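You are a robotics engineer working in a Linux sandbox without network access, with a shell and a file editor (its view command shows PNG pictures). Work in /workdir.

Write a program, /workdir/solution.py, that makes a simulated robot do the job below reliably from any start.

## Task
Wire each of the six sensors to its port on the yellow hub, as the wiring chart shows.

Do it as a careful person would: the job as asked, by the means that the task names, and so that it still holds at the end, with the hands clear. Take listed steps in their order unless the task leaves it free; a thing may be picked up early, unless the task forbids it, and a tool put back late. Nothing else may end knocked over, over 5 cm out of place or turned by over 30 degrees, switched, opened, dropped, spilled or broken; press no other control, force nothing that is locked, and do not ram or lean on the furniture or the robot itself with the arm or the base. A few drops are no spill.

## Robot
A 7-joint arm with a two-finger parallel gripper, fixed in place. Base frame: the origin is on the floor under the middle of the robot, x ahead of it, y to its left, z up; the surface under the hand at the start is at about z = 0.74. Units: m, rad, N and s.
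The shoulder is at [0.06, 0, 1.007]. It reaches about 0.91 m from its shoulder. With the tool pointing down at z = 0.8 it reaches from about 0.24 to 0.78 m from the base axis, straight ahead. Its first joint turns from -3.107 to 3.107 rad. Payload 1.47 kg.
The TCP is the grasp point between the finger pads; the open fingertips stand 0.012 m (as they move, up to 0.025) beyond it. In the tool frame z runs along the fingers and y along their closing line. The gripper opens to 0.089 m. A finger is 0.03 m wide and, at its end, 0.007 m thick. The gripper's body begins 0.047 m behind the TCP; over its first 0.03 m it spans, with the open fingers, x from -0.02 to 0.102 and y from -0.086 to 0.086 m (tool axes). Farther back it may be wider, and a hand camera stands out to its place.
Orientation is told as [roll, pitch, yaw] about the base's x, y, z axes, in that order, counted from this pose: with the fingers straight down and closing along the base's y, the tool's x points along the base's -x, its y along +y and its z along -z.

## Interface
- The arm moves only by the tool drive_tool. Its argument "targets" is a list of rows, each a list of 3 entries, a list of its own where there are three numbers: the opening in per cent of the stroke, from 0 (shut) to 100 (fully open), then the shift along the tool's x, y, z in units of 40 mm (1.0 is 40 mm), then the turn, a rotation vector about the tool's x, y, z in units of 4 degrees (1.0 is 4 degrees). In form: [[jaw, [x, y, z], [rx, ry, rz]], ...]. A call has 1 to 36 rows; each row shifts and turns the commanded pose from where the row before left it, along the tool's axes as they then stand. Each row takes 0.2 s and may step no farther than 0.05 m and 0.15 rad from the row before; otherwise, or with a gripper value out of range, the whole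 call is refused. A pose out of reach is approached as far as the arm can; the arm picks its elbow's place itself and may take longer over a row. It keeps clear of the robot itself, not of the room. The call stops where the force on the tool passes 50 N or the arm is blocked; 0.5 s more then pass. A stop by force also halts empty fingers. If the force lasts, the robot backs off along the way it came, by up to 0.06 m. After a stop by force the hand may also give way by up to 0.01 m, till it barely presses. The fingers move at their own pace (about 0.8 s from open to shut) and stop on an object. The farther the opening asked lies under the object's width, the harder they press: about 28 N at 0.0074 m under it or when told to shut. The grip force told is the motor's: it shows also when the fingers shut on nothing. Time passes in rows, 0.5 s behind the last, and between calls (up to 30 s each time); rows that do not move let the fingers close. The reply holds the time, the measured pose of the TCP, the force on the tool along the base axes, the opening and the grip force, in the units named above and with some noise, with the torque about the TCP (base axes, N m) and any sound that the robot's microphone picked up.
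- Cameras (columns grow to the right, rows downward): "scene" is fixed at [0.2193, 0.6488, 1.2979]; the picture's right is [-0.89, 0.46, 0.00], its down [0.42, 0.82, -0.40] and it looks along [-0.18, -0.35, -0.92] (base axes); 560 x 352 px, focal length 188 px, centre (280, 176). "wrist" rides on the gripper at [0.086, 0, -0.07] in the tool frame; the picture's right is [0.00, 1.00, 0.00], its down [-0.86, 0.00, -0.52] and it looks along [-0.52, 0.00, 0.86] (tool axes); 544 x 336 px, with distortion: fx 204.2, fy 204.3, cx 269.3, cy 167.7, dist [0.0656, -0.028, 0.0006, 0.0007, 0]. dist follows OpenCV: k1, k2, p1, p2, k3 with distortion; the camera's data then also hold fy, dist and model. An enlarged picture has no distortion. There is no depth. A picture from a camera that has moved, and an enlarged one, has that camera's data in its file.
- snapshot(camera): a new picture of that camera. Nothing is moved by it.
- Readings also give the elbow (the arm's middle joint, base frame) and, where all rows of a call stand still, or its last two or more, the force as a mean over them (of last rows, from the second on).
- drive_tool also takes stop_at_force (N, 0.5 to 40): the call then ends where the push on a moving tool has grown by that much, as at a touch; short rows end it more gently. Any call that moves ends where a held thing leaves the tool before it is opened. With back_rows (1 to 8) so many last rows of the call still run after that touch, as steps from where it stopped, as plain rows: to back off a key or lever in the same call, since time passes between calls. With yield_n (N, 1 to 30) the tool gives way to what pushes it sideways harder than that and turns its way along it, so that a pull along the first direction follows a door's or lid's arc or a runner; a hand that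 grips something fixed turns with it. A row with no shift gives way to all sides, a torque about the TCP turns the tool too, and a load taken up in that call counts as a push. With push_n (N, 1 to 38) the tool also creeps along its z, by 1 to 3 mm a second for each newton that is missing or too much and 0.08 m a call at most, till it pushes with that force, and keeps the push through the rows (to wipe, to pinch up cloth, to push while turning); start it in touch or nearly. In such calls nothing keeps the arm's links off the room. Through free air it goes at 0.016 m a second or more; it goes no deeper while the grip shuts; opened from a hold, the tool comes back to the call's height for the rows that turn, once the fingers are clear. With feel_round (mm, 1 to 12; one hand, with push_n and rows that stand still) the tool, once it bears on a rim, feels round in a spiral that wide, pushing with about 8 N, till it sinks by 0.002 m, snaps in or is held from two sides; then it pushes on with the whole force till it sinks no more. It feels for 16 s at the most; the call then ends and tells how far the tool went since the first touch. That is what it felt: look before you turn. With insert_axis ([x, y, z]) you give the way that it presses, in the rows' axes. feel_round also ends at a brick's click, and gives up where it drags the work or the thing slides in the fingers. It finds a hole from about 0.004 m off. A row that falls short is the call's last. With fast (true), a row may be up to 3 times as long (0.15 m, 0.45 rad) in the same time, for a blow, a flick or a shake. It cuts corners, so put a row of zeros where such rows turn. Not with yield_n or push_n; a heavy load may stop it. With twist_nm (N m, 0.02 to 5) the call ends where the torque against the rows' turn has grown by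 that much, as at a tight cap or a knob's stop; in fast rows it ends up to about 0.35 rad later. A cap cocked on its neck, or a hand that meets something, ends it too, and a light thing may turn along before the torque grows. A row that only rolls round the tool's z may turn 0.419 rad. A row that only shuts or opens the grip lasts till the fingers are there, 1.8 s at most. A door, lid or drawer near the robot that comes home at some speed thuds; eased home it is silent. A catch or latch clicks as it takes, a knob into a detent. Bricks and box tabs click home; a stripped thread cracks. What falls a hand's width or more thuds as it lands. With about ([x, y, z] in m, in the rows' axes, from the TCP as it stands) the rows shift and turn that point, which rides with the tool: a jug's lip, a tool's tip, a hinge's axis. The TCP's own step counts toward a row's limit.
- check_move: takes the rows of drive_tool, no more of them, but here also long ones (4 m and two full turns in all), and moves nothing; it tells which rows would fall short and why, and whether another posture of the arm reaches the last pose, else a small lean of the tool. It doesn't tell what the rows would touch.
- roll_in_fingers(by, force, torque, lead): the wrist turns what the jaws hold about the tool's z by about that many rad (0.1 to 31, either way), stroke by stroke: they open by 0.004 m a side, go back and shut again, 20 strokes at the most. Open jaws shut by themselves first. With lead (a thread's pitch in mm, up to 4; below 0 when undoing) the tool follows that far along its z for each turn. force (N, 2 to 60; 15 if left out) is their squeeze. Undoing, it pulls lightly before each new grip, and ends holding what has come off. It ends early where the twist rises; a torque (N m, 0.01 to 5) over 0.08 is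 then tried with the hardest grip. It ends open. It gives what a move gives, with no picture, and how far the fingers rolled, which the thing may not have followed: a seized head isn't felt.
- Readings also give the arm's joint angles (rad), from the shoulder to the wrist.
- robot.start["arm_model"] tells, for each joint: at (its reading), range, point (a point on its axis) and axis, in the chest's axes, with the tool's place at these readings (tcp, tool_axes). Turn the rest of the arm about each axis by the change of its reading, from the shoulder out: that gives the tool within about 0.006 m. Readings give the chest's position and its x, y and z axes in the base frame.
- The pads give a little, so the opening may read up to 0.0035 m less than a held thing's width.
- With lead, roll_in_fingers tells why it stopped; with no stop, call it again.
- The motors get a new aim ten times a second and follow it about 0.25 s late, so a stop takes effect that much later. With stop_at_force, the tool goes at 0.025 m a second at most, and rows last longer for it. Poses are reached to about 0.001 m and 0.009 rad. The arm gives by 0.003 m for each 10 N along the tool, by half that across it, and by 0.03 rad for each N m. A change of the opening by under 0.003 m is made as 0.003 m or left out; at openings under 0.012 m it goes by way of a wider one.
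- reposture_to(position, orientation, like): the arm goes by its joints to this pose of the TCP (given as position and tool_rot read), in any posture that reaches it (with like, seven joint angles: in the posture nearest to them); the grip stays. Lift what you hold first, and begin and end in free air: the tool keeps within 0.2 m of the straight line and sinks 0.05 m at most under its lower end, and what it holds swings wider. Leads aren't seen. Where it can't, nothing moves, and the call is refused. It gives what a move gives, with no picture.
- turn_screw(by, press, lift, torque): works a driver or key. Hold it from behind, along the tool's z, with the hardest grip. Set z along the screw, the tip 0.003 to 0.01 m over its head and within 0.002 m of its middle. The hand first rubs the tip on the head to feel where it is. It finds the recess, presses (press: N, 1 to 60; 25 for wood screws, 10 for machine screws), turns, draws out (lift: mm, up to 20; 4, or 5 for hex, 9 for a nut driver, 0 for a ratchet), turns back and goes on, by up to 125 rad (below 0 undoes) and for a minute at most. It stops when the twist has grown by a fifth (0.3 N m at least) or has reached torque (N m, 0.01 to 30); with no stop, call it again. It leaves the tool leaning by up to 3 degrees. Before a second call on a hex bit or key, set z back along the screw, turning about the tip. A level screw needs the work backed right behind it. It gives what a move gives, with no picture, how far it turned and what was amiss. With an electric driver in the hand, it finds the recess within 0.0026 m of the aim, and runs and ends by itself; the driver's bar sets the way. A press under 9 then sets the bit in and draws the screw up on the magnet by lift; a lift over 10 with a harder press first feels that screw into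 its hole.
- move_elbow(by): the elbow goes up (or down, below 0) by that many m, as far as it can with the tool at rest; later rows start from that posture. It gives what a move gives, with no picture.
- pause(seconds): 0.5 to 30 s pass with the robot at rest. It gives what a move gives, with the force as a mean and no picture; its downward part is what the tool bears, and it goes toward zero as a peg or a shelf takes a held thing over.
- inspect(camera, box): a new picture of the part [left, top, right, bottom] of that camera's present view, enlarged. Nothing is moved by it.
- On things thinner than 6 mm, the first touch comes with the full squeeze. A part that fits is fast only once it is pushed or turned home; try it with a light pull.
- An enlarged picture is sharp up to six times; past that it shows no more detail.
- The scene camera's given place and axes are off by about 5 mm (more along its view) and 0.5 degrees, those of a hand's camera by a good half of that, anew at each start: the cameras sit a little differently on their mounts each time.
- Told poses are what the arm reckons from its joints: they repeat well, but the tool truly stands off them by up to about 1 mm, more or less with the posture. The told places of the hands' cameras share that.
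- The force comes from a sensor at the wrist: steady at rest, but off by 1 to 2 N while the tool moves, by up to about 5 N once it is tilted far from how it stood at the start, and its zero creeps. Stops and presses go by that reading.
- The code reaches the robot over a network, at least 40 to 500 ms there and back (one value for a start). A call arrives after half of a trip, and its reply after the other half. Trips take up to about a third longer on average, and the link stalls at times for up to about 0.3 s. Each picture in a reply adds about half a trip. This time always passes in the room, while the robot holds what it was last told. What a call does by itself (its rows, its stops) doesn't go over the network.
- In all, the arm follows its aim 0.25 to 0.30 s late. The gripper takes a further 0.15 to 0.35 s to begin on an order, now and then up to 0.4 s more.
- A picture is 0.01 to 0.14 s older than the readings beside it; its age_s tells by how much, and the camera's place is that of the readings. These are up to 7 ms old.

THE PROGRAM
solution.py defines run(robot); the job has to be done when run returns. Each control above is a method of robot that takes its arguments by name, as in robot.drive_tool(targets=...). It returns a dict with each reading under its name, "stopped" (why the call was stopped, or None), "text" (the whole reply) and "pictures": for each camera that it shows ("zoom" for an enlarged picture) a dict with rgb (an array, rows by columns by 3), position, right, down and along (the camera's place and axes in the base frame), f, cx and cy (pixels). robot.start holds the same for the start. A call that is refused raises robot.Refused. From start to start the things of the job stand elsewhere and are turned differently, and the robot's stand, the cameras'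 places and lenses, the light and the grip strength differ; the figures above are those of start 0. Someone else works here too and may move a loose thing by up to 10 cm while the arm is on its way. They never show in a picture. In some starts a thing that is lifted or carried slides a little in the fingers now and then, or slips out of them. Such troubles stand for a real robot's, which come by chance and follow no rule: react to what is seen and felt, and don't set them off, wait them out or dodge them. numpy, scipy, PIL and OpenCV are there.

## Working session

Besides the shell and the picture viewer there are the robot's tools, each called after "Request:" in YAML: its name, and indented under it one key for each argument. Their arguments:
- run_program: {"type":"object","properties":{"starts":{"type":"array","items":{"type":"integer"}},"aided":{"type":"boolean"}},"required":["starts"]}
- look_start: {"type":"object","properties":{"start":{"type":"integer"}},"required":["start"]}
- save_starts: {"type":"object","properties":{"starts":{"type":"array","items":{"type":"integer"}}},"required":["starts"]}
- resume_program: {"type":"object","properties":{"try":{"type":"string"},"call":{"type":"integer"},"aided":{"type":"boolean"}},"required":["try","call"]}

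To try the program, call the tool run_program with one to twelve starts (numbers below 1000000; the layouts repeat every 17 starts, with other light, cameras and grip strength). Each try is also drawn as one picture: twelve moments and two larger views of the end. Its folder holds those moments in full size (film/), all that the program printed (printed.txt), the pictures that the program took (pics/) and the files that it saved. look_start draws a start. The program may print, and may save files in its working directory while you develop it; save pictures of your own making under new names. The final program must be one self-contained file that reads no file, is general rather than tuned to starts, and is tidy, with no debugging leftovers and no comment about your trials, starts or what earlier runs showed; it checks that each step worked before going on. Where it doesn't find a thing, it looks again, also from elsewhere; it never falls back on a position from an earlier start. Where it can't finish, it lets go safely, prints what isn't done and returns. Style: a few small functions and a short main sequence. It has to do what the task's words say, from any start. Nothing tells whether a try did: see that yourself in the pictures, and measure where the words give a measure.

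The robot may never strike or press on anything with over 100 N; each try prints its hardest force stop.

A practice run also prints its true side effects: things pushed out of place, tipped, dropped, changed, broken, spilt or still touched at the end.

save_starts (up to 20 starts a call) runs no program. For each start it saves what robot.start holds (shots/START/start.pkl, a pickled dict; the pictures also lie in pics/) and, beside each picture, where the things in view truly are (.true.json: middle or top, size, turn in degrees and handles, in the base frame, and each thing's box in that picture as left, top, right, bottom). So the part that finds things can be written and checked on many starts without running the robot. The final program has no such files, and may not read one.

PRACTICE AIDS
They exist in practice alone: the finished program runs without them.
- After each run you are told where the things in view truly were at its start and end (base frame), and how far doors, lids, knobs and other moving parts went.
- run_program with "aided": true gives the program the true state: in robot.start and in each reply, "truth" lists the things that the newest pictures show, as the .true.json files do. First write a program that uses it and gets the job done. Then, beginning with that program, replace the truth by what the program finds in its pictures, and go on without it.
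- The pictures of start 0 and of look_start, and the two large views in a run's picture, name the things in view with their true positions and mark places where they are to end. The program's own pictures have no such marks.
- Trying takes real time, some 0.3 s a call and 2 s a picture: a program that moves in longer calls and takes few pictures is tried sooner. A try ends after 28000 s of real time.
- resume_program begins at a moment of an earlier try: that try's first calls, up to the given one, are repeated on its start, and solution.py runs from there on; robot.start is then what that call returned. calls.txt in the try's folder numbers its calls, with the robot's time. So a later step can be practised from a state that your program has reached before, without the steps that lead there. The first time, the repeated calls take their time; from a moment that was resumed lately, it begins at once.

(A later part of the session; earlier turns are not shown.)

```bash
cd /workdir; cat src/a_core.py src/b_model.py src/c_arm.py src/j_bench.py dev/main.py
```

```text
"""Wire the six sensors to the hub's ports, as the wiring chart shows."""
import itertools

import cv2
import numpy as np
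from scipy.optimize import linear_sum_assignment
from scipy.spatial.distance import cdist
from scipy.spatial.transform import Rotation

MM = 1e-3
EX, EY, EZ = np.eye(3)
DOWN = np.diag([-1.0, 1.0, -1.0])


# ---------------------------------------------------------------- geometry

def unit(v):
    v = np.asarray(v, float)
    return v / np.maximum(np.linalg.norm(v, axis=-1, keepdims=True), 1e-12)


def norm(v):
    return np.linalg.norm(v, axis=-1)


def turn(vector):
    return cv2.Rodrigues(np.asarray(vector, float))[0]


def turn_vector(matrix):
    return Rotation.from_matrix(matrix).as_rotvec()


def wrap(angle):
    return (angle + np.pi) % (2 * np.pi) - np.pi


def bearing(v):
    return np.arctan2(v[..., 1], v[..., 0])


def angle_between(a, b):
    return np.arccos(np.clip(np.sum(unit(a) * unit(b), -1), -1, 1))


def axes_from(z, x):
    """Right-handed axes (columns) with the given z, and x as near to the given one as can be."""
    z = unit(z)
    x = unit(x - z * (z @ x))
    return np.array([x, np.cross(z, x), z]).T


def grid(*ranges):
    return np.stack(np.meshgrid(*ranges, indexing="ij"), -1).reshape(-1, len(ranges))


class Pose:
    """A place p and axes R (columns); calling it maps local points to the outer frame."""

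    def __init__(self, p, R):
        self.p, self.R = np.array(p, float), np.array(R, float)

    def __call__(self, points):
        return np.asarray(points) @ self.R.T + self.p

    def __matmul__(self, other):
        return Pose(self(other.p), self.R @ other.R)

    def local(self, points):
        return (np.asarray(points) - self.p) @ self.R

    def inverse(self):
        return Pose(-self.p @ self.R, self.R.T)

    def moved(self, shift):
        return Pose(self.p + shift, self.R)

    def turned(self, vector, about):
        Q = turn(vector)
        return Pose(about + Q @ (self.p - about), Q @ self.R)

    def nudged(self, six):
        return Pose(self.p + six[:3], turn(six[3:]) @ self.R)


ORIGIN = Pose(np.zeros(3), np.eye(3))


def box_distance(points, boxes):
    """Signed distance of points to the nearest of some boxes [low corner, high corner]."""
    best = np.full(points.shape[:-1], np.inf)
    for low, high in boxes:
        out = np.maximum(low - points, points - high)
        best = np.minimum(best, norm(np.maximum(out, 0)) + np.minimum(out.max(-1), 0))
    return best


def boxes_hide(eye, points, boxes):
    """Whether a box lies on the line from the eye to each point."""
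    step = points - eye
    step = 1 / np.where(np.abs(step) < 1e-9, 1e-9, step)
    hidden = np.zeros(points.shape[:-1], bool)
    for low, high in boxes:
        a, b = (low - eye) * step, (high - eye) * step
        enter, leave = np.minimum(a, b).max(-1), np.maximum(a, b).min(-1)
        hidden |= (enter < leave) & (enter < 1) & (leave > 0)
    return hidden


# ---------------------------------------------------------------- shapes of the things
# Board frame: on the table under the hub's middle and under the row of sockets;
# x points from the sockets to the parking strip, z up.

TABLE_Z = 0.74
TOP = 46 * MM
STRIP_TOP = 20.5 * MM
PORTS = np.array([[0, y, 46] for y in (92.5, 55.5, 18.5, -18.5, -55.5, -92.5)]) * MM
SENSORS = np.array([[0, y, 46] for y in (275, 215, 155, -155, -215, -275)]) * MM
SOCKETS = np.vstack([PORTS, SENSORS])
HOLES = np.array([[75, side * y, 20.5] for side in (-1, 1) for y in (23, 77, 123, 177, 223, 277)]) * MM
RING_RADIUS, BORE_RADIUS, HOLE_RADIUS = 8.65 * MM, 3.1 * MM, 7.65 * MM
HOLE_DEPTH = 17 * MM
BLOCKS = np.array([[[-50, -115, -9], [20, 115, 46]],
                   [[-45, 128, -9], [20, 302, 46]],
                   [[-45, -302, -9], [20, -128, 46]],
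                   [[-70, -315, -9], [30, 315, 5]],
                   [[63, -293, -9], [87, 293, 20.5]]]) * MM
FITTINGS = np.array([[[-80, 128, -9], [-45, 302, 44]],
                     [[-82, -302, -9], [-45, -128, 40]],
                     [[-30, -334, -9], [-10, 334, 6]],
                     [[65, -312, -9], [85, 312, 6]]]) * MM
TABLE = np.array([[[-2, -2, -1], [2, 2, 0]]], float)
SOLIDS = np.vstack([BLOCKS, FITTINGS, TABLE])
# Room taken by the chart's stand, a second stand and a box.
FURNITURE = np.array([[[275, -240, 0], [500, 240, 500]],
                      [[220, 370, 0], [500, 800, 400]],
                      [[-110, 505, 0], [60, 800, 100]]]) * MM

# Plug frame: where the axes of the body and the boot meet; z away from the pin, x along the boot.
# Each part is (axis, outline as [place along the axis, radius]).
BODY = (2, np.array([[-15, 6.0], [-13, 6.9], [5.3, 6.9], [7.5, 5.9]]) * MM)
BOOT = (0, np.array([[0, 5.95], [11, 5.95], [14.5, 4.95], [17.5, 4.05], [20, 3.0]]) * MM)
COLLAR = (2, np.array([[-26.3, 6.0], [-25.3, 6.9], [-15.7, 6.9], [-15, 6.3]]) * MM)
PIN = (2, np.array([[-35, 1.2], [-33, 2.7], [-26, 2.7]]) * MM)
PARTS = (BODY, BOOT, COLLAR, PIN)
PIN_TIP = np.array([0, 0, -35]) * MM
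CAP = np.array([0, 0, 7.5]) * MM
BOOT_END = np.array([20, 0, 0]) * MM
BOOT_WIDTH, BODY_WIDTH = 8 * MM, 13.8 * MM
HOME = -9 * MM
CORD_RADIUS = 2 * MM
CORD_LENGTH = 0.325

# Tool frame.
TIP_Z = 25.3 * MM
PAD_HALF = 15.5 * MM
FULL_OPENING = 0.089
WRIST_CAMERA = np.array([0.086, 0, -0.07])


def finger_boxes(opening):
    """Plates, backings and knuckles of both fingers, in the tool frame."""
    drop = 13.0 * max(0.0, (opening - 0.025) / 0.064) ** 1.9
    half = opening / MM / 2
    right = np.array([[[-15.5, half, -15], [15.5, half + 7, 25.3]],
                      [[-8.5, half + 7, -15], [8.5, half + 14, 17]],
                      [[-14, half + 2, -48], [14, half + 17, -15]],
                      [[-8, half + 17, -48], [8, half + 33, -27]]]) - [0, 0, drop]
    left = right[:, ::-1] * [0, -1, 0] + right * [1, 0, 1]
    return np.vstack([right, left]) * MM


def hand_boxes(opening):
    """The whole hand with its camera, in the tool frame."""
    link = 57 + opening / MM / 3
    fixed = np.array([[[-8, -link, -65], [8, link, -37]],
                      [[-25, -51, -80], [25, 51, -47]],
                      [[-38, -52, -210], [38, 52, -80]],
                      [[-60, -19, -122], [-30, 19, -78]],
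                      [[30, -22, -135], [112, 22, -60]]]) * MM
    return np.vstack([finger_boxes(opening), fixed])


# ---------------------------------------------------------------- the arm

class Setback(Exception):
    """A step did not work; the scene has to be looked at anew."""


class Kinematics:
    """Joint model of the arm, used to keep to poses that it reaches with its elbow up."""

    FREE = [0, 1, 3, 4, 5, 6]

    def __init__(self, start):
        model, chest = start["arm_model"], np.array(start["chest position"])
        self.at = np.array(model["at"])
        self.points = np.array(model["point"]) + chest
        self.axes = unit(model["axis"])
        self.tool = Pose(model["tcp"] + chest, Rotation.from_matrix(np.array(model["tool_axes"]).T).as_matrix())

    def forward(self, joints):
        R, t, points, axes = np.eye(3), np.zeros(3), [], []
        for point, axis, angle in zip(self.points, self.axes, joints - self.at):
            points.append(R @ point + t)
            axes.append(R @ axis)
            Q = turn(axis * angle)
            t, R = t + R @ (point - Q @ point), R @ Q
        return Pose(t, R) @ self.tool, np.array(points), np.array(axes)

    def solve(self, goal, joints):
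        joints = np.array(joints, float)
        for _ in range(30):
            pose, points, axes = self.forward(joints)
            error = np.r_[goal.p - pose.p, 0.3 * cv2.Rodrigues(goal.R @ pose.R.T)[0].ravel()]
            if norm(error) < 3e-4:
                return joints
            J = np.vstack([np.cross(axes, pose.p - points).T, 0.3 * axes.T])[:, self.FREE]
            step = J.T @ np.linalg.solve(J @ J.T + 1e-4 * np.eye(6), error)
            joints[self.FREE] += step * min(1, 0.5 / np.abs(step).max())
        return None

    def posture(self, goal):
        """Elbow-up joint angles for a pose, or None where there are no comfortable ones."""
        wrist = goal.p - 0.25 * goal.R[:, 2] - self.points[0]
        heading = bearing(wrist)
        if norm(wrist) > 0.8:
            return None
        roll = wrap(heading - split_tilt(goal.R)[1] + np.pi)
        joints = self.solve(goal, [heading, 0.4, 0, 1.6, 0, 1.2, roll])
        if joints is None:
            return None
        joints[6] = wrap(joints[6])
        return joints if self.comfortable(joints) else None

    @staticmethod
    def comfortable(joints):
        return 0.6 < joints[3] < 3.0 and abs(joints[4]) < 2.2 and 0.15 < joints[5] < 2.7


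def split_tilt(R):
    """A tool orientation as a level turn vector (its lean) and a heading about the vertical."""
    lean = unit(np.cross(-EZ, R[:, 2])) * angle_between(-EZ, R[:, 2])
    upright = turn(-lean) @ R @ DOWN
    return lean, np.arctan2(upright[1, 0], upright[0, 0])


def join_tilt(lean, heading):
    return turn(lean) @ turn(EZ * heading) @ DOWN


def upright(place, height, R):
    """The hand with its fingers straight down at a height over a place, heading as some axes do."""
    return Pose([place[0], place[1], height], join_tilt(np.zeros(3), split_tilt(R)[1]))


class Arm:
    """Moves the tool along poses given in a working frame."""

    def __init__(self, robot):
        self.robot, self.frame = robot, ORIGIN
        self.model = Kinematics(robot.start)
        self.note(robot.start)
        self.jaw = min(self.opening, FULL_OPENING)

    def note(self, reply):
        self.reply = reply
        self.told = Pose(reply["position"], Rotation.from_euler("xyz", reply["tool_rot"]).as_matrix() @ DOWN)
        self.joints = np.array(reply["joint angles"])
        self.opening = reply["opening"]
        self.force = np.array(reply["ft_force"])
        return reply

    @property
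    def pose(self):
        return self.frame.inverse() @ self.told

    def posture(self, pose):
        return self.model.posture(self.frame @ pose)

    def reaches(self, *poses):
        return all(self.posture(pose) is not None for pose in poses)

    def within_reach(self, pose):
        """The pose, or the nearest one at its height that the arm reaches."""
        outward = unit((pose.p - self.frame.local(self.model.points[0])) * [1, 1, 0])
        shifts = sorted(np.arange(-0.3, 0.2, 0.02), key=abs)
        return next((near for near in (pose.moved(shift * outward) for shift in shifts) if self.reaches(near)), pose)

    def bearing_of(self, places):
        return bearing(places - self.frame.local(self.model.points[0]))

    def free_turn(self, angle, place):
        """As much of a turn about the vertical as the last joint allows on the way to a place."""
        roll = self.joints[6] + wrap(self.bearing_of(place) - self.bearing_of(self.pose.p))
        return np.clip(angle, roll - 2.8, roll + 2.8)

    def rows(self, poses, step):
        rows, last, jaw = [], self.pose, 100 * self.jaw / FULL_OPENING
        for pose in poses:
            spin, shift = turn_vector(last.R.T @ pose.R), pose.p - last.p
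            count = int(max(1, np.ceil(norm(shift) / step), np.ceil(norm(spin) / 0.145)))
            for k in range(count):
                R = last.R @ turn(spin * k / count)
                rows.append([jaw, (shift @ R / count / 0.04).tolist(), (spin / count / np.radians(4)).tolist()])
            last = pose
        return rows

    def drive(self, rows, **options):
        """Run rows; True if they all ran."""
        for k in range(0, len(rows), 36):
            if self.note(self.robot.drive_tool(targets=rows[k:k + 36], **options))["stopped"]:
                return False
        return True

    def move(self, *poses, step=0.045, **options):
        return self.drive(self.rows(poses, step), **options)

    def shift(self, vector, **options):
        return self.move(self.pose.moved(vector), **options)

    def grip(self, opening):
        self.jaw = float(np.clip(opening, 0, FULL_OPENING))
        self.move(self.pose)

    def route(self, *goals):
        """Poses from here through the goals that turn the way round that the last joint allows."""
        poses, start, roll = [], self.pose, self.joints[6]
        for goal in goals:
            (lean0, heading0), (lean1, heading1) = split_tilt(start.R), split_tilt(goal.R)
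            sweep, end = wrap(heading1 - heading0), self.posture(goal)
            if end is not None and (abs(sweep) > 0.1 or norm((goal.p - start.p)[:2]) > 0.08):
                sweep += 2 * np.pi * np.round((roll - end[6] - sweep) / (2 * np.pi))
            count = int(max(1, np.ceil(np.hypot(sweep, norm(lean1 - lean0)) / 0.135), np.ceil(norm(goal.p - start.p) / 0.045)))
            poses += [Pose(start.p + (goal.p - start.p) * s, join_tilt(lean0 + (lean1 - lean0) * s, heading0 + sweep * s))
                      for s in np.arange(1, count + 1) / count]
            start, roll = goal, roll - sweep + (0 if end is None else wrap(end[6] - roll + sweep))
        return poses

    def travel(self, goal, height, **options):
        """Go to a pose by way of the given height."""
        goals = [pose.moved(EZ * (height - pose.p[2])) for pose in (self.pose, goal) if pose.p[2] < height - MM]
        return self.move(*self.route(*goals, goal), **options)

    def raise_elbow(self):
        if abs(self.joints[2]) > 0.45:
            self.note(self.robot.move_elbow(by=0.2))


# ---------------------------------------------------------------- looking at the bench

CLEAR = 0.17
# Places for the camera, each with the x at which it looks and the pitch of the hand.
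STANDPOINTS = np.array([(0, y, 0.03, 0.45) for y in (-0.33, -0.11, 0.11, 0.33)]
                       + [(0.18, y, 0.16, 0.45) for y in (-0.37, -0.19, 0, 0.19, 0.37)]
                       + [(-0.06, y, -0.135, 0.1) for y in (-0.24, 0, 0.24)]
                       + [(-0.15, y, -0.145, 0.25) for y in (-0.36, -0.12, 0.12, 0.36)])


class Bench:
    """The arm and its camera at the board, and what is known of the job."""

    def __init__(self, robot):
        self.robot, self.arm = robot, Arm(robot)
        self.eyes = Eyes(robot, self.arm)
        self.white, self.wiring = None, []
        self.seated, self.colours, self.tried = {}, {}, []
        self.rest = None

    def stand_at(self, eye, spin=0.0, pitch=0.45, roll=0.0):
        """Bring the camera to a place, or as near to it as the arm reaches."""
        outward = unit((eye - self.arm.frame.inverse().p) * [1, 1, 0])
        for shift, more_spin, more_pitch in grid(sorted(np.arange(-0.25, 0.15, 0.025), key=abs), [0, 0.5, -0.5], [0, 0.2, -0.2]):
            R = turn(EZ * (np.pi + spin + more_spin)) @ DOWN @ turn(EY * (pitch + more_pitch)) @ turn(EX * roll)
            pose = Pose(eye + shift * outward - R @ self.eyes.seat.p, R)
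            if self.arm.reaches(pose):
                self.arm.travel(pose, CLEAR)
                return self.arm.raise_elbow()

    def look_round(self, interest=None):
        """Views from all standpoints, or from those that show some places of interest."""
        left = [stand for stand in STANDPOINTS if interest is None
                or ((np.abs(interest[:, 0] - stand[2]) < 0.14) & (np.abs(interest[:, 1] - stand[1]) < 0.28)).any()]
        self.arm.jaw, views = FULL_OPENING, []
        while left:
            x, y, aim, pitch = left.pop(norm(np.array(left)[:, :2] - self.arm.pose.p[:2]).argmin())
            self.stand_at(np.array([x, y, 0.29]), pitch=pitch)
            views += [self.eyes.look_at([aim, np.clip(y + side, -0.32, 0.32), 0], 1.7) for side in (-0.13, 0.13)]
        return views

    def settle_in(self):
        """Find the board and how the camera sits on the hand; gives the views taken for that."""
        self.arm.frame = find_board(View(self.robot.start["pictures"]["scene"]))[0]
        self.arm.jaw = FULL_OPENING
        self.stand_at(np.array([0.1, 0, 0.38]), pitch=0.3)
        self.arm.frame = find_board(self.eyes.look_at([0.05, 0, 0], 1.05).placed(ORIGIN, ORIGIN))[0]
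        views = []
        for side in (-1, 1):
            self.stand_at(np.array([0.06, 0.1 * side, 0.28]), 1.3 * side, -0.1, -0.25 * side)
            views += [self.eyes.look_at([0.03, side * y, 0.03], 2.2) for y in (0.07, -0.06)]
        views += self.look_round(HOLES)
        self.arm.frame, self.eyes.mount = calibrate(views, self.arm.frame)
        self.white = label_white(views)
        return views

    def learn_wiring(self, board_views):
        for eye, spin in (([0.02, 0, 0.42], 3.0), ([-0.03, 0.05, 0.46], -2.9), ([0, -0.05, 0.38], 2.8)):
            self.stand_at(np.array(eye), spin, -0.8)
            try:
                self.wiring = read_chart(self.eyes.look_at(CHART([0, -0.14, 0]), 1.1), board_views)
                return
            except Setback as setback:
                print("Looking again:", setback)
        raise Setback("the chart could not be read")

    def check_seated(self, views):
        """Note how the seated plugs are turned now, and forget those that have come out."""
        for socket, plug in list(self.seated.items()):
            seen, others = views_of(views, plug.p), [other for other in self.seated.values() if other is not plug]
            if len(seen) >= 2:
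                eyes, rays = outline_rays(seen, plug.p, 110, others)
                turned = [plug_over(socket, heading, HOME) for heading in np.arange(-np.pi, np.pi, 0.07)]
                plug = self.seated[socket] = max(turned, key=lambda t: np.exp(-(silhouette(t, eyes, rays)[0] / MM) ** 2).sum())
                if orange_share(plug, seen) < 0.4 or refine_plug(plug, seen, others)[0].p[2] > plug.p[2] + 5 * MM:
                    del self.seated[socket]

    def scene_in(self, views):
        self.check_seated(views)
        known = {plug: self.colours[socket] for socket, plug in self.seated.items()}
        plugs = list(known) + find_plugs(views, list(known))
        scene = Scene(views, plugs, find_leads(views, self.white, plugs, known))
        for view in views:
            view.cache.clear()
        return scene

exec(open('/workdir/dev/cfg.py').read())
B=[None]
class Enough(BaseException): pass
def N(): return B[0].robot.n
def keep(name,im): cv2.imwrite('d%04d_%s.jpg'%(N(),name),im)
def scene_pic(name,point=None,zoom=3):
    b=B[0];v=View(b.robot.start['pictures']['scene']).placed(b.arm.frame,ORIGIN)
    c=v.project(b.arm.pose.p if point is None else point);h=np.array([280,176])/zoom;c=np.clip(c,h,np.array([560,352])-h)
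    keep(name,b.robot.inspect(camera='scene',box=np.r_[c-h,c+h].tolist())['pictures']['zoom']['rgb'][:,:,::-1])
def wrapf(name,before=None,after=None):
    f=globals()[name]
    def g(*a,**k):
        if before: before(*a,**k)
        r=f(*a,**k)
        if after: after(r,*a,**k)
        return r
    globals()[name]=g
_look=Eyes.look_at;LAST=[]
def look(s,*a): v=_look(s,*a);LAST[:]=LAST[-1:]+[v];return v
Eyes.look_at=look
mm=lambda p:np.round(np.asarray(p)*1e3).astype(int).tolist()
STEP=[0]
def b_step(bench,scene):
    save(bench,scene);STEP[0]+=1
    LOG('== call',N(),'t=%.0f'%bench.robot.t,'real %.0f'%(time.time()-T0),'seated',sorted(bench.seated),'views',len(scene.views),'plugs',len(scene.plugs),' '.join('%s%d:%.2f'%(COLOURS[l.colour][0],len(l.plugs),l.clarity.mean()) for l in scene.leads))
    if STEP[0]>STEPS: raise Enough()
wrapf('next_step',b_step)
def b_take(bench,scene,lead,g): LOG(' take',COLOURS[lead.colour],'cord %d'%g.index if g.plug is None else 'plug w%.0f roll %.2f'%(g.width*1e3,held_roll(g.hand.inverse()@g.plug)),'cost %.1f'%g.cost,'at',mm(g.hand.p),'z',g.hand.R[:,2].round(2))
def a_take(r,bench,scene,lead,g): keep('take',draw(LAST[-1],[] if g.plug is None else [bench.arm.pose@r],pts=(bench.arm.pose@r).p[None]));LOG('  down',N(),'F',bench.arm.force.round(1),'open %.1f'%(bench.arm.opening*1e3),'depth',((TIP_Z-r([[.008,0,0],[.02,0,0]])[:,2])*1e3).round(1))
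wrapf('take',b_take,a_take)
wrapf('lift_free',None,lambda r,arm,end,tail,*a:(scene_pic('hang',arm.pose.p-EZ*tail*.6,2) if PICS else 0))
wrapf('land',lambda arm,spot,tail,goal,*a:LOG(' land',N(),mm(spot),'->',mm(goal.p)))
def b_roll(arm,held,wall): LOG(' roll',N(),'wall',mm(wall.p[:2]),'roll %.2f'%held_roll(held))
wrapf('roll_upright',b_roll)
wrapf('push_in',lambda b,h,s,hd:LOG(' push',N(),'socket',s,'heading %.2f'%hd))
_fit=fit_held;FITS=[]
def fit_held(*a): r=_fit(*a);FITS.append(r);return r
_meas=measure_held
def measure_held(bench,held):
    FITS.clear()
    try: return _meas(bench,held)
    finally:
        p,f=max(FITS,key=lambda t:t[1]);h=bench.arm.pose.inverse()@p
        LOG('  held',N(),'found %.2f'%f,'tip moved',((h(PIN_TIP)-held(PIN_TIP))*1e3).round(1),'roll %.2f pitch %.2f'%(held_roll(h),h.R[2,0]),'x %.1f'%(h.p[0]*1e3),'depth',((TIP_Z-h([[.008,0,0],[.02,0,0]])[:,2])*1e3).round(1),'open %.1f'%(bench.arm.opening*1e3))
        keep('held',draw(LAST[-1],[p]))
SC=[None]
_si=Bench.scene_in
def scene_in(s,v):
    before=set(s.seated);SC[0]=_si(s,v)
    if before!=set(s.seated): LOG(' UNSEATED',before-set(s.seated))
    return SC[0]
Bench.scene_in=scene_in
wrapf('choose_step',None,lambda r,*a:LOG(' step',r.action and r.action.__name__,r.sockets,'%.1f'%r.cost))
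def PROBE(arm,anchor): LOG(' ran',N(),'reach %.0f'%(norm((arm.pose.p-anchor)[:2])*1e3),'F',arm.force.round(1));keep('ran',draw(B[0].eyes.look_at(arm.pose([0,0,.02]),2)))
def b_put(bench):
    import sys
    LOG(' SETBACK',N(),sys.exc_info()[1],'at',mm(bench.arm.pose.p),'F',bench.arm.force.round(1),'open %.1f'%(bench.arm.opening*1e3))
    if LAST: keep('last',draw(LAST[-1]))
    keep('fail',draw(bench.eyes.look_at(bench.arm.pose.p,1.3)));scene_pic('fail')
wrapf('put_down',b_put)
def run(robot):
    global T0
    T0=time.time()
    try:
        if RESUME:
            key=min(RESUME,key=lambda k:abs(pickle.load(open('/workdir/runs/%s/st%04d.pkl'%k,'rb')).get('t',0)-robot.start['t']))
            bench,scene=restore(robot,*key);B[0]=bench;views=scene.views
        else:
            B[0]=bench=Bench(Counted(robot));views=bench.settle_in()
            bench.learn_wiring(views);LOG('wiring',bench.wiring,bench.wiring==[(6,1),(7,3),(8,0),(9,5),(10,2),(11,4)]);keep('chart',draw(LAST[-1]))
        wire_up(bench,views);save(bench,SC[0]);LOG('DONE',N(),sorted(bench.seated))
    except Enough: pass
    except Exception:
        import traceback;LOG(traceback.format_exc());print('EXC')
    print('seated',len(B[0].seated),'steps',STEP[0],'t %.0f real %.0f'%(B[0].robot.t,time.time()-T0))
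_press=press
def press(arm,ready,most):
    out=[];f0=[]
    def note(reply):
        r=Arm.note(arm,reply);f0.append(arm.force);f=arm.frame.R.T@(arm.force-f0[0]);d=(arm.pose.p-ready.p)*1e3
        out.append('%.1f:%.0f'%(-d[2],f[2])+('(%.0f,%.0f|%.1f,%.1f)'%(*f[:2],*d[:2]) if 2<len(f0)<5 else ''))
        if len(f0)==1 and norm(d)>2: out.append('OFF %s joints %s'%(d.round(1),arm.joints.round(2)))
        return r
    arm.note=note
    try: r=_press(arm,ready,most)
    finally: del arm.note
    LOG('  press' if most<25 else '  cap',r[0],' '.join(out));return r
wrapf('colour_fits',None,lambda r,*a:LOG('  colours',np.round(r,1)))
```

```bash
cd /workdir; ls; ls runs | tail -12; ls runs/027_start22 | head -30; ls shots | head -30; cat dev/steps.py; cat dev/m2.py
```

```text
__pycache__
dev
mont.py
old
pics
runs
shots
solution.py
src
start0
v
026_start2
026_start3
026_start4
026_start5
026_start9
027_start17
027_start18
027_start19
027_start20
027_start21
027_start22
028_start22
calls.txt
d0050_chart.jpg
d0062_last.jpg
d0063_fail.jpg
d0064_fail.jpg
d0136_take.jpg
d0138_hang.jpg
d0209_take.jpg
d0211_hang.jpg
d0213_held.jpg
d0216_last.jpg
d0217_fail.jpg
d0218_fail.jpg
d0281_take.jpg
d0283_hang.jpg
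d0285_held.jpg
d0291_held.jpg
d0293_held.jpg
d0333_take.jpg
d0335_held.jpg
d0341_held.jpg
d0343_held.jpg
d0345_held.jpg
d0414_take.jpg
d0416_hang.jpg
d0418_held.jpg
d0424_held.jpg
d0426_held.jpg
d0463_take.jpg
d0465_hang.jpg
0
1
10
11
12
13
14
15
16
2
3
4
5
6
7
8
9
import sys,re
for r in sys.argv[1:]:
    L=open('/workdir/runs/%s/log.txt'%r).read().split('== call')[1:];print('####',r)
    for b in L:
        l=b.split('\n');h=l[0].split()
        st=re.search(r' step (\w+) \((.*?)\) (\S+)',b);tk=re.search(r' take (\w+) (.*?) cost (\S+) at (\[.*?\])',b);sb=re.search(r'SETBACK (\d+) (.*?) at (\[.*?\]) F (\[.*?\]) open (\S+)',b)
        ph=[w for w in ('down','land','roll','push','press','ran') if re.search(r'\n +%s '%w,b)]
        s='%s s%d '%(h[0],len(eval(re.search(r'seated (\[.*?\])',b).group(1))))
        if st: s+='%s(%s) %s '%(st.group(1),st.group(2).replace(' ',''),st.group(3))
        if tk: s+='%s %s %s '%(tk.group(1),tk.group(2).replace('plug ','').replace('roll ','r'),tk.group(4).replace(' ',''))
        if 'UNSEATED' in b: s+=re.search('UNSEATED.*',b).group(0)
        if sb: s+='XX %s %s after %s %s o%s'%(sb.group(1),sb.group(2).replace('the ',''),ph[-1] if ph else '-',sb.group(3).replace(' ',''),sb.group(5))
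        print(s)
import sys,cv2,numpy as np,glob
# m2.py cols width run:callprefix[_kind] ...
cols,w=int(sys.argv[1]),int(sys.argv[2]);h=w*352//560;ims=[]
for a in sys.argv[3:]:
    r,k=a.split(':');fs=sorted(glob.glob('/workdir/runs/%s/%s*'%(r,k)))
    for f in fs:
        im=cv2.resize(cv2.imread(f),(w,h),interpolation=cv2.INTER_AREA);cv2.putText(im,r[4:]+' '+f.split('/')[-1][:-4],(3,12),0,.42,(0,255,255),1);ims.append(im)
ims+=[ims[0]*0]*(-len(ims)%cols)
cv2.imwrite('/workdir/v/m.png',np.vstack([np.hstack(ims[i:i+cols]) for i in range(0,len(ims),cols)]))
```

```bash
cd /workdir; python3 dev/steps.py 027_start17 027_start19 027_start20 027_start21 027_start22 027_start18 | cut -c1-170
```

```text
#### 027_start17
38 s0 plug_in(3,7) 2.2 red w8 r0.01 [99,-123,56] 
90 s1 plug_in(7,3) 0.8 red w8 r1.79 [-115,216,30] 
172 s2 plug_in(2,10) 1.5 green w8 r-0.80 [151,-93,42] 
227 s3 plug_in(10,2) 0.6 green w8 r1.77 [-113,-56,24] 
304 s4 plug_in(1,6) 1.4 purple w14 r0.00 [75,-277,52] XX 342 cord caught after press [3,55,81] o13.7
396 s4 plug_in(1,6) -1.2 purple w14 r0.00 [-4,58,89] XX 420 cord caught after press [-8,58,90] o14.1
478 s4 plug_in(1,6) -0.6 purple w8 r1.65 [-169,156,32] 
533 s5 bring_over(6,1) 3.3 purple cord 48 [-79,113,59] 
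565 s5 plug_in(6,1) 0.9 purple w8 r1.55 [-201,213,29] 
651 s6 plug_in(4,11) 2.8 yellow w8 r1.72 [-20,366,26] 
705 s7 plug_in(11,4) 2.1 yellow w8 r1.59 [-111,-158,27] 
791 s8 lay_out() 7.6 black cord 12 [53,-102,48] 
852 s8 lay_plug() 4.1 black w42 r-1.59 [-227,-159,23] 
918 s8 plug_in(0,8) 4.2 black w8 r-1.32 [-197,-12,33] 
969 s9 bring_over(8,0) 5.1 black cord 38 [-127,113,30] 
1005 s9 bring_over(8,0) 3.1 purple cord 60 [-48,242,94] XX 1012 cord caught after down [-47,241,107] o3.0
1070 s9 straighten(8,0) 2.8 black w14 r-1.60 [-112,62,25] UNSEATED {6}
1108 s8 plug_in(8,0) 0.6 black w8 r1.59 [-156,-165,24] XX 1137 plug has turned in fingers after press [-24,155,119] o7.6
1196 s8 plug_in(8,0) 1.6 black w8 r1.64 [-143,-147,25] 
1271 s9 straighten(6,1) 1.6 purple w14 r-1.69 [-3,242,74] 
1304 s9 plug_in(6,1) 0.9 purple w8 r1.55 [-143,313,28] 
1381 s10 lay_out() 8.2 white cord 18 [68,385,72] 
1441 s10 
#### 027_start19
42 s0 plug_in(3,7) 1.6 white w8 r0.96 [120,171,28] 
103 s1 straighten(7,3) 2.0 white w14 r-1.02 [-91,90,30] 
145 s1 plug_in(7,3) 0.9 white w8 r-0.87 [-167,177,45] XX 159 plug has turned in fingers after push [-27,205,114] o7.9
221 s1 plug_in(7,3) 1.5 white w8 r1.56 [-114,218,33] 
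301 s2 plug_in(2,10) 1.4 black w8 r-0.02 [100,76,55] XX 308 cord caught after down [54,26,392] o7.9
363 s2 lay_plug() 3.5 purple w14 r1.53 [58,-343,27] XX 372 cord caught after land [-190,26,44] o13.5
434 s2 lay_plug() 0.3 purple w14 r1.71 [-189,18,24] 
504 s2 lay_plug() 0.6 purple w14 r1.57 [-141,-262,25] 
570 s2 plug_in(2,10) -1.4 purple w8 r1.46 [-183,-8,25] 
628 s3 straighten(10,2) 1.5 purple w14 r1.70 [-103,-53,24] 
669 s3 plug_in(10,2) 0.6 purple w8 r-1.64 [-169,-203,34] 
751 s4 lay_out() 4.5 red cord 20 [21,-159,118] XX 755 cord is not where it was after - [21,-160,179] o16.5
806 s4 lay_out() 4.5 red cord 12 [43,-154,67] 
870 s4 lay_plug() 0.4 red w14 r1.68 [-148,146,28] 
949 s4 plug_in(1,6) -0.2 red w8 r1.03 [-160,21,36] 
1005 s5 straighten(6,1) 1.7 red w14 r1.29 [-94,96,25] XX 1010 fingers met something after - [-93,95,37] o26.1
1078 s5 straighten(6,1) 2.8 red w14 r1.17 [-96,97,26] XX 1087 cord caught after down [-124,237,59] o13.9
1157 s5 plug_in(6,1) 1.0 red w8 r1.61 [-111,138,27] 
1246 s6 lay_plug() 5.8 green w8 r0.89 [47,109,51] 
1322 s6 plug_in(4,11) -1.1 yellow w8 r1.22 [-158,310,43] 
1380 s7 straighten(11,4) 1.5 yellow w14 r1.71 [-159,-235,24] 
1422 s7 plug_in(11,4) 0.3 yellow w8 r1.60 [-157,-330,25] 
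1504 s8 
#### 027_start20
39 s0 plug_in(2,10) -1.6 yellow w8 r1.57 [4,376,27] 
96 s1 plug_in(10,2) 2.1 yellow w8 r1.49 [-111,-177,27] 
174 s2 lay_out() 1.6 black cord 36 [18,99,163] XX 178 cord is not where it was after - [17,100,222] o16.1
229 s2 plug_in(4,11) 1.8 green w8 r0.69 [138,-82,31] 
283 s3 straighten(11,4) 4.1 green w8 r-1.71 [-106,-139,29] UNSEATED {10}XX 292 thing slipped out after down [-113,-184,61] o3.1
350 s2 bring_over(10,2) 2.5 yellow cord 50 [-107,-167,50] 
387 s2 plug_in(10,2) 0.6 yellow w8 r1.58 [-201,198,36] 
468 s3 plug_in(11,4) 0.3 green w8 r1.60 [-110,-17,29] 
550 s4 lay_out() 2.8 black cord 36 [21,102,159] XX 554 cord is not where it was after - [21,101,219] o16.1
604 s4 lay_out() 2.5 black cord 30 [-5,93,152] 
670 s4 plug_in(3,7) -1.3 black w8 r0.84 [-195,126,30] 
723 s5 plug_in(7,3) 0.6 black w8 r1.68 [-104,67,33] 
803 s6 plug_in(1,6) 1.4 white w14 r-0.00 [74,123,51] XX 849 plug did not click in after press [0,57,104] o13.5
906 s6 plug_in(1,6) -1.1 white w8 r-0.51 [-208,155,47] 
961 s7 straighten(6,1) 2.2 white w42 r1.57 [-117,219,25] XX 969 cord caught after down [-136,282,60] o42.9
1039 s7 straighten(6,1) 2.3 white w42 r1.45 [-200,223,23] XX 1047 cord caught after down [-145,292,60] o27.3
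1117 s7 straighten(6,1) 2.5 white w42 r1.64 [-115,308,25] XX 1125 cord caught after down [-135,293,60] o42.4
1195 s7 straighten(6,1) 4.7 white w8 r0.86 [-107,247,32] UNSEATED {1}XX 1204 cord caught after down [-129,278,60] o8.3
1274 s6 plug_in(1,6) -0.9 white w14 r-0.00 [0,57,88] XX 1297 cord caught after press [0,56,88] o14.0
1367 s6 lay_plug() 2.5 white w14 r-0.00 [-2,55,91] 
1443 s6 plug_in(1,6) -0.7 white w8 r-1.60 [-117,-69,30] 
1503 s7 bring_over(6,1) 4.7 white cord 30 [-6,88,232] XX 1507 cord is not where it was after - [-5,88,293] o16.1
1573 s7 
#### 027_start21
38 s0 plug_in(3,7) 1.4 purple w8 r-0.15 [96,-274,57] 
86 s1 plug_in(7,3) 0.7 purple w8 r1.57 [-129,135,37] 
160 s2 plug_in(2,10) -0.8 red w14 r0.00 [75,-123,51] XX 183 cord caught after press [-2,18,92] o13.6
237 s2 plug_in(2,10) -1.2 red w8 r1.21 [-230,-40,29] 
298 s3 plug_in(10,2) 1.5 red w8 r1.00 [-142,-163,38] XX 312 plug is not well in hand after push [-32,-221,138] o8.0
368 s3 straighten(10,2) 1.7 red w8 r0.84 [-139,-168,37] 
410 s3 plug_in(10,2) 0.8 red w8 r1.60 [-184,-243,26] 
490 s4 lay_out() 4.4 green cord 12 [54,29,52] 
549 s4 lay_plug() 0.8 green w14 r-1.16 [-197,-254,25] XX 555 fingers did not close on thing after - [-195,-256,28] o0.0
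612 s4 plug_in(1,6) -0.9 green w8 r1.57 [-191,-211,36] 
662 s5 bring_over(6,1) 2.7 green cord 44 [-16,133,74] 
694 s5 straighten(6,1) 1.7 green w14 r-2.50 [-138,239,36] 
730 s5 bring_over(6,1) 3.2 green cord 38 [-116,204,25] 
772 s5 plug_in(6,1) 0.5 black w8 r1.49 [122,18,25] XX 790 plug has turned in fingers after push [-23,262,117] o7.7
849 s5 bring_over(6,1) 5.6 green cord 38 [-130,186,120] 
882 s5 bring_over(6,1) 3.6 green cord 56 [-133,141,33] 
917 s5 plug_in(6,1) 0.4 green w8 r-1.63 [-211,261,26] 
995 s6 plug_in(4,11) 2.2 black w8 r1.71 [118,32,28] 
1047 s7 straighten(11,4) 2.0 black w42 r1.60 [-117,-211,24] XX 1057 cord caught after down [-135,-283,58] o42.3
1114 s7 plug_in(11,4) 2.5 black w8 r1.58 [-141,-213,35] XX 1162 plug has turned in fingers after press [-46,-248,92] o8.0
1219 s7 bring_over(11,4) 4.1 black cord 62 [-108,-197,37] XX 1226 cord caught after down [-94,-190,71] o2.4
1285 s7 straighten(11,4) 5.0 black w8 r1.44 [-117,-215,36] 
1327 s7 
#### 027_start22
50 s0 plug_in(4,11) 0.6 purple w8 r1.45 [101,-323,27] XX 62 fingers did not close on thing after - [60,-309,90] o0.0
130 s0 lay_out() 1.1 black cord 56 [6,-40,74] 
201 s0 plug_in(3,7) -1.5 black w8 r1.53 [-165,188,27] XX 216 plug did not turn after roll [29,-17,108] o0.0
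272 s0 plug_in(2,10) -0.3 yellow w8 r1.58 [166,354,30] 
327 s1 plug_in(10,2) 1.6 yellow w8 r0.74 [-166,-97,48] 
406 s2 plug_in(4,11) 0.4 purple w8 r1.39 [101,-322,27] 
457 s3 bring_over(11,4) 2.7 purple cord 52 [-130,-250,39] 
491 s3 plug_in(11,4) 0.8 purple w8 r1.21 [-157,-255,27] 
576 s4 plug_in(3,7) -0.2 black w8 r-0.88 [-133,58,29] XX 605 plug has turned in fingers after press [-14,-14,121] o7.9
662 s4 lay_plug() 0.1 black w14 r-1.64 [-156,148,26] 
735 s4 plug_in(3,7) 1.4 green w8 r-0.01 [100,-23,55] XX 742 cord caught after down [10,-45,388] o7.9
798 s4 plug_in(3,7) 0.9 green w8 r-1.49 [10,-101,74] 
852 s5 plug_in(7,3) 1.5 green w8 r1.35 [-104,115,37] 
928 s6 plug_in(1,6) 1.8 white w8 r1.59 [164,168,28] 
980 s7 bring_over(6,1) inf XX 980 nothing is seen that can be taken after - [-48,330,190] o88.8
1034 s7 bring_over(6,1) 4.0 white cord 32 [-11,80,230] XX 1038 cord is not where it was after - [-11,80,289] o16.1
1095 s7 bring_over(6,1) 3.1 white cord 44 [-72,83,81] 
1127 s7 plug_in(6,1) 0.3 white w8 r1.59 [-196,175,26] 
1204 s8 plug_in(0,8) 7.3 red w8 r1.23 [46,-201,46] XX 1217 plug did not turn after roll [27,-36,108] o0.0
1271 s8 lay_plug() 6.0 red w14 r0.72 [-135,137,26] 
1335 s8 plug_in(0,8) 2.4 red w8 r1.67 [-170,265,25] XX 1392 cord caught after press [-19,94,90] o7.6
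1451 s8 plug_in(0,8) 3.6 red w8 r-1.00 [-142,245,37] 
1515 s9 
#### 027_start18
39 s0 plug_in(3,7) 1.3 yellow w8 r1.63 [53,372,25] 
94 s1 plug_in(7,3) 1.7 yellow w8 r1.83 [-149,49,35] XX 108 plug is not well in hand after push [-24,201,119] o0.0
163 s1 straighten(7,3) 1.5 yellow w14 r-2.53 [59,182,79] XX 170 cord caught after down [61,183,79] o13.7
222 s1 plug_in(2,10) 1.4 purple w8 r1.76 [126,-368,28] XX 239 plug has turned in fingers after push [-8,16,156] o7.9
298 s1 plug_in(1,6) 1.3 purple w8 r1.52 [-158,-43,34] 
345 s2 bring_over(6,1) 3.0 purple cord 48 [-123,91,29] 
380 s2 straighten(6,1) 2.6 purple w8 r1.72 [-216,189,28] XX 389 cord caught after down [-150,275,59] o7.9
445 s2 straighten(6,1) 2.1 purple w42 r1.55 [-182,199,24] XX 455 cord caught after down [-149,266,58] o42.5
515 s2 straighten(6,1) 3.3 purple w42 r1.86 [-171,201,25] XX 526 cord caught after down [-145,269,59] o42.5
583 s2 straighten(7,3) 2.8 yellow w14 r0.67 [57,190,81] XX 590 cord caught after down [55,186,82] o13.9
650 s2 plug_in(7,3) 1.5 yellow w8 r0.66 [20,191,91] XX 657 thing slipped out after down [23,193,99] o4.3
716 s2 bring_over(7,3) 2.6 yellow cord 44 [19,146,187] XX 720 cord is not where it was after - [19,145,246] o16.1
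772 s2 bring_over(7,3) 2.9 yellow cord 58 [21,147,77] XX 779 cord caught after down [30,175,175] o3.1
841 s2 bring_over(7,3) 3.2 yellow cord 48 [55,112,88] XX 848 cord caught after down [36,139,191] o3.6
910 s2 bring_over(7,3) 3.3 yellow cord 52 [32,187,124] XX 918 cord caught after down [34,184,139] o3.6
974 s2 bring_over(7,3) 3.6 yellow cord 48 [47,166,116] XX 981 cord caught after down [41,162,164] o3.6
1037 s2 straighten(6,1) 3.6 purple w42 r1.73 [-158,184,25] UNSEATED {1}XX 1047 cord caught after down [-140,271,59] o42.5
1108 s1 bring_over(7,3) 4.2 yellow cord 42 [65,144,121] XX 1115 cord caught after down [34,131,183] o3.1
1170 s1 bring_over(7,3) 4.4 yellow cord 46 [50,159,144] XX 1177 cord caught after down [49,160,178] o3.6
1233 s1 plug_in(7,3) 5.1 yellow w8 r0.83 [23,187,91] XX 1241 cord caught after down [23,187,92] o7.9
1299 s1 bring_over(7,3) 4.3 yellow cord 52 [12,177,109] XX 1306 cord caught after down [15,177,154] o3.1
1365 s1 plug_in(7,3) 3.8 yellow w8 r0.57 [25,183,90] XX 1372 cord caught after down [24,183,91] o7.9
1427 s1 
```

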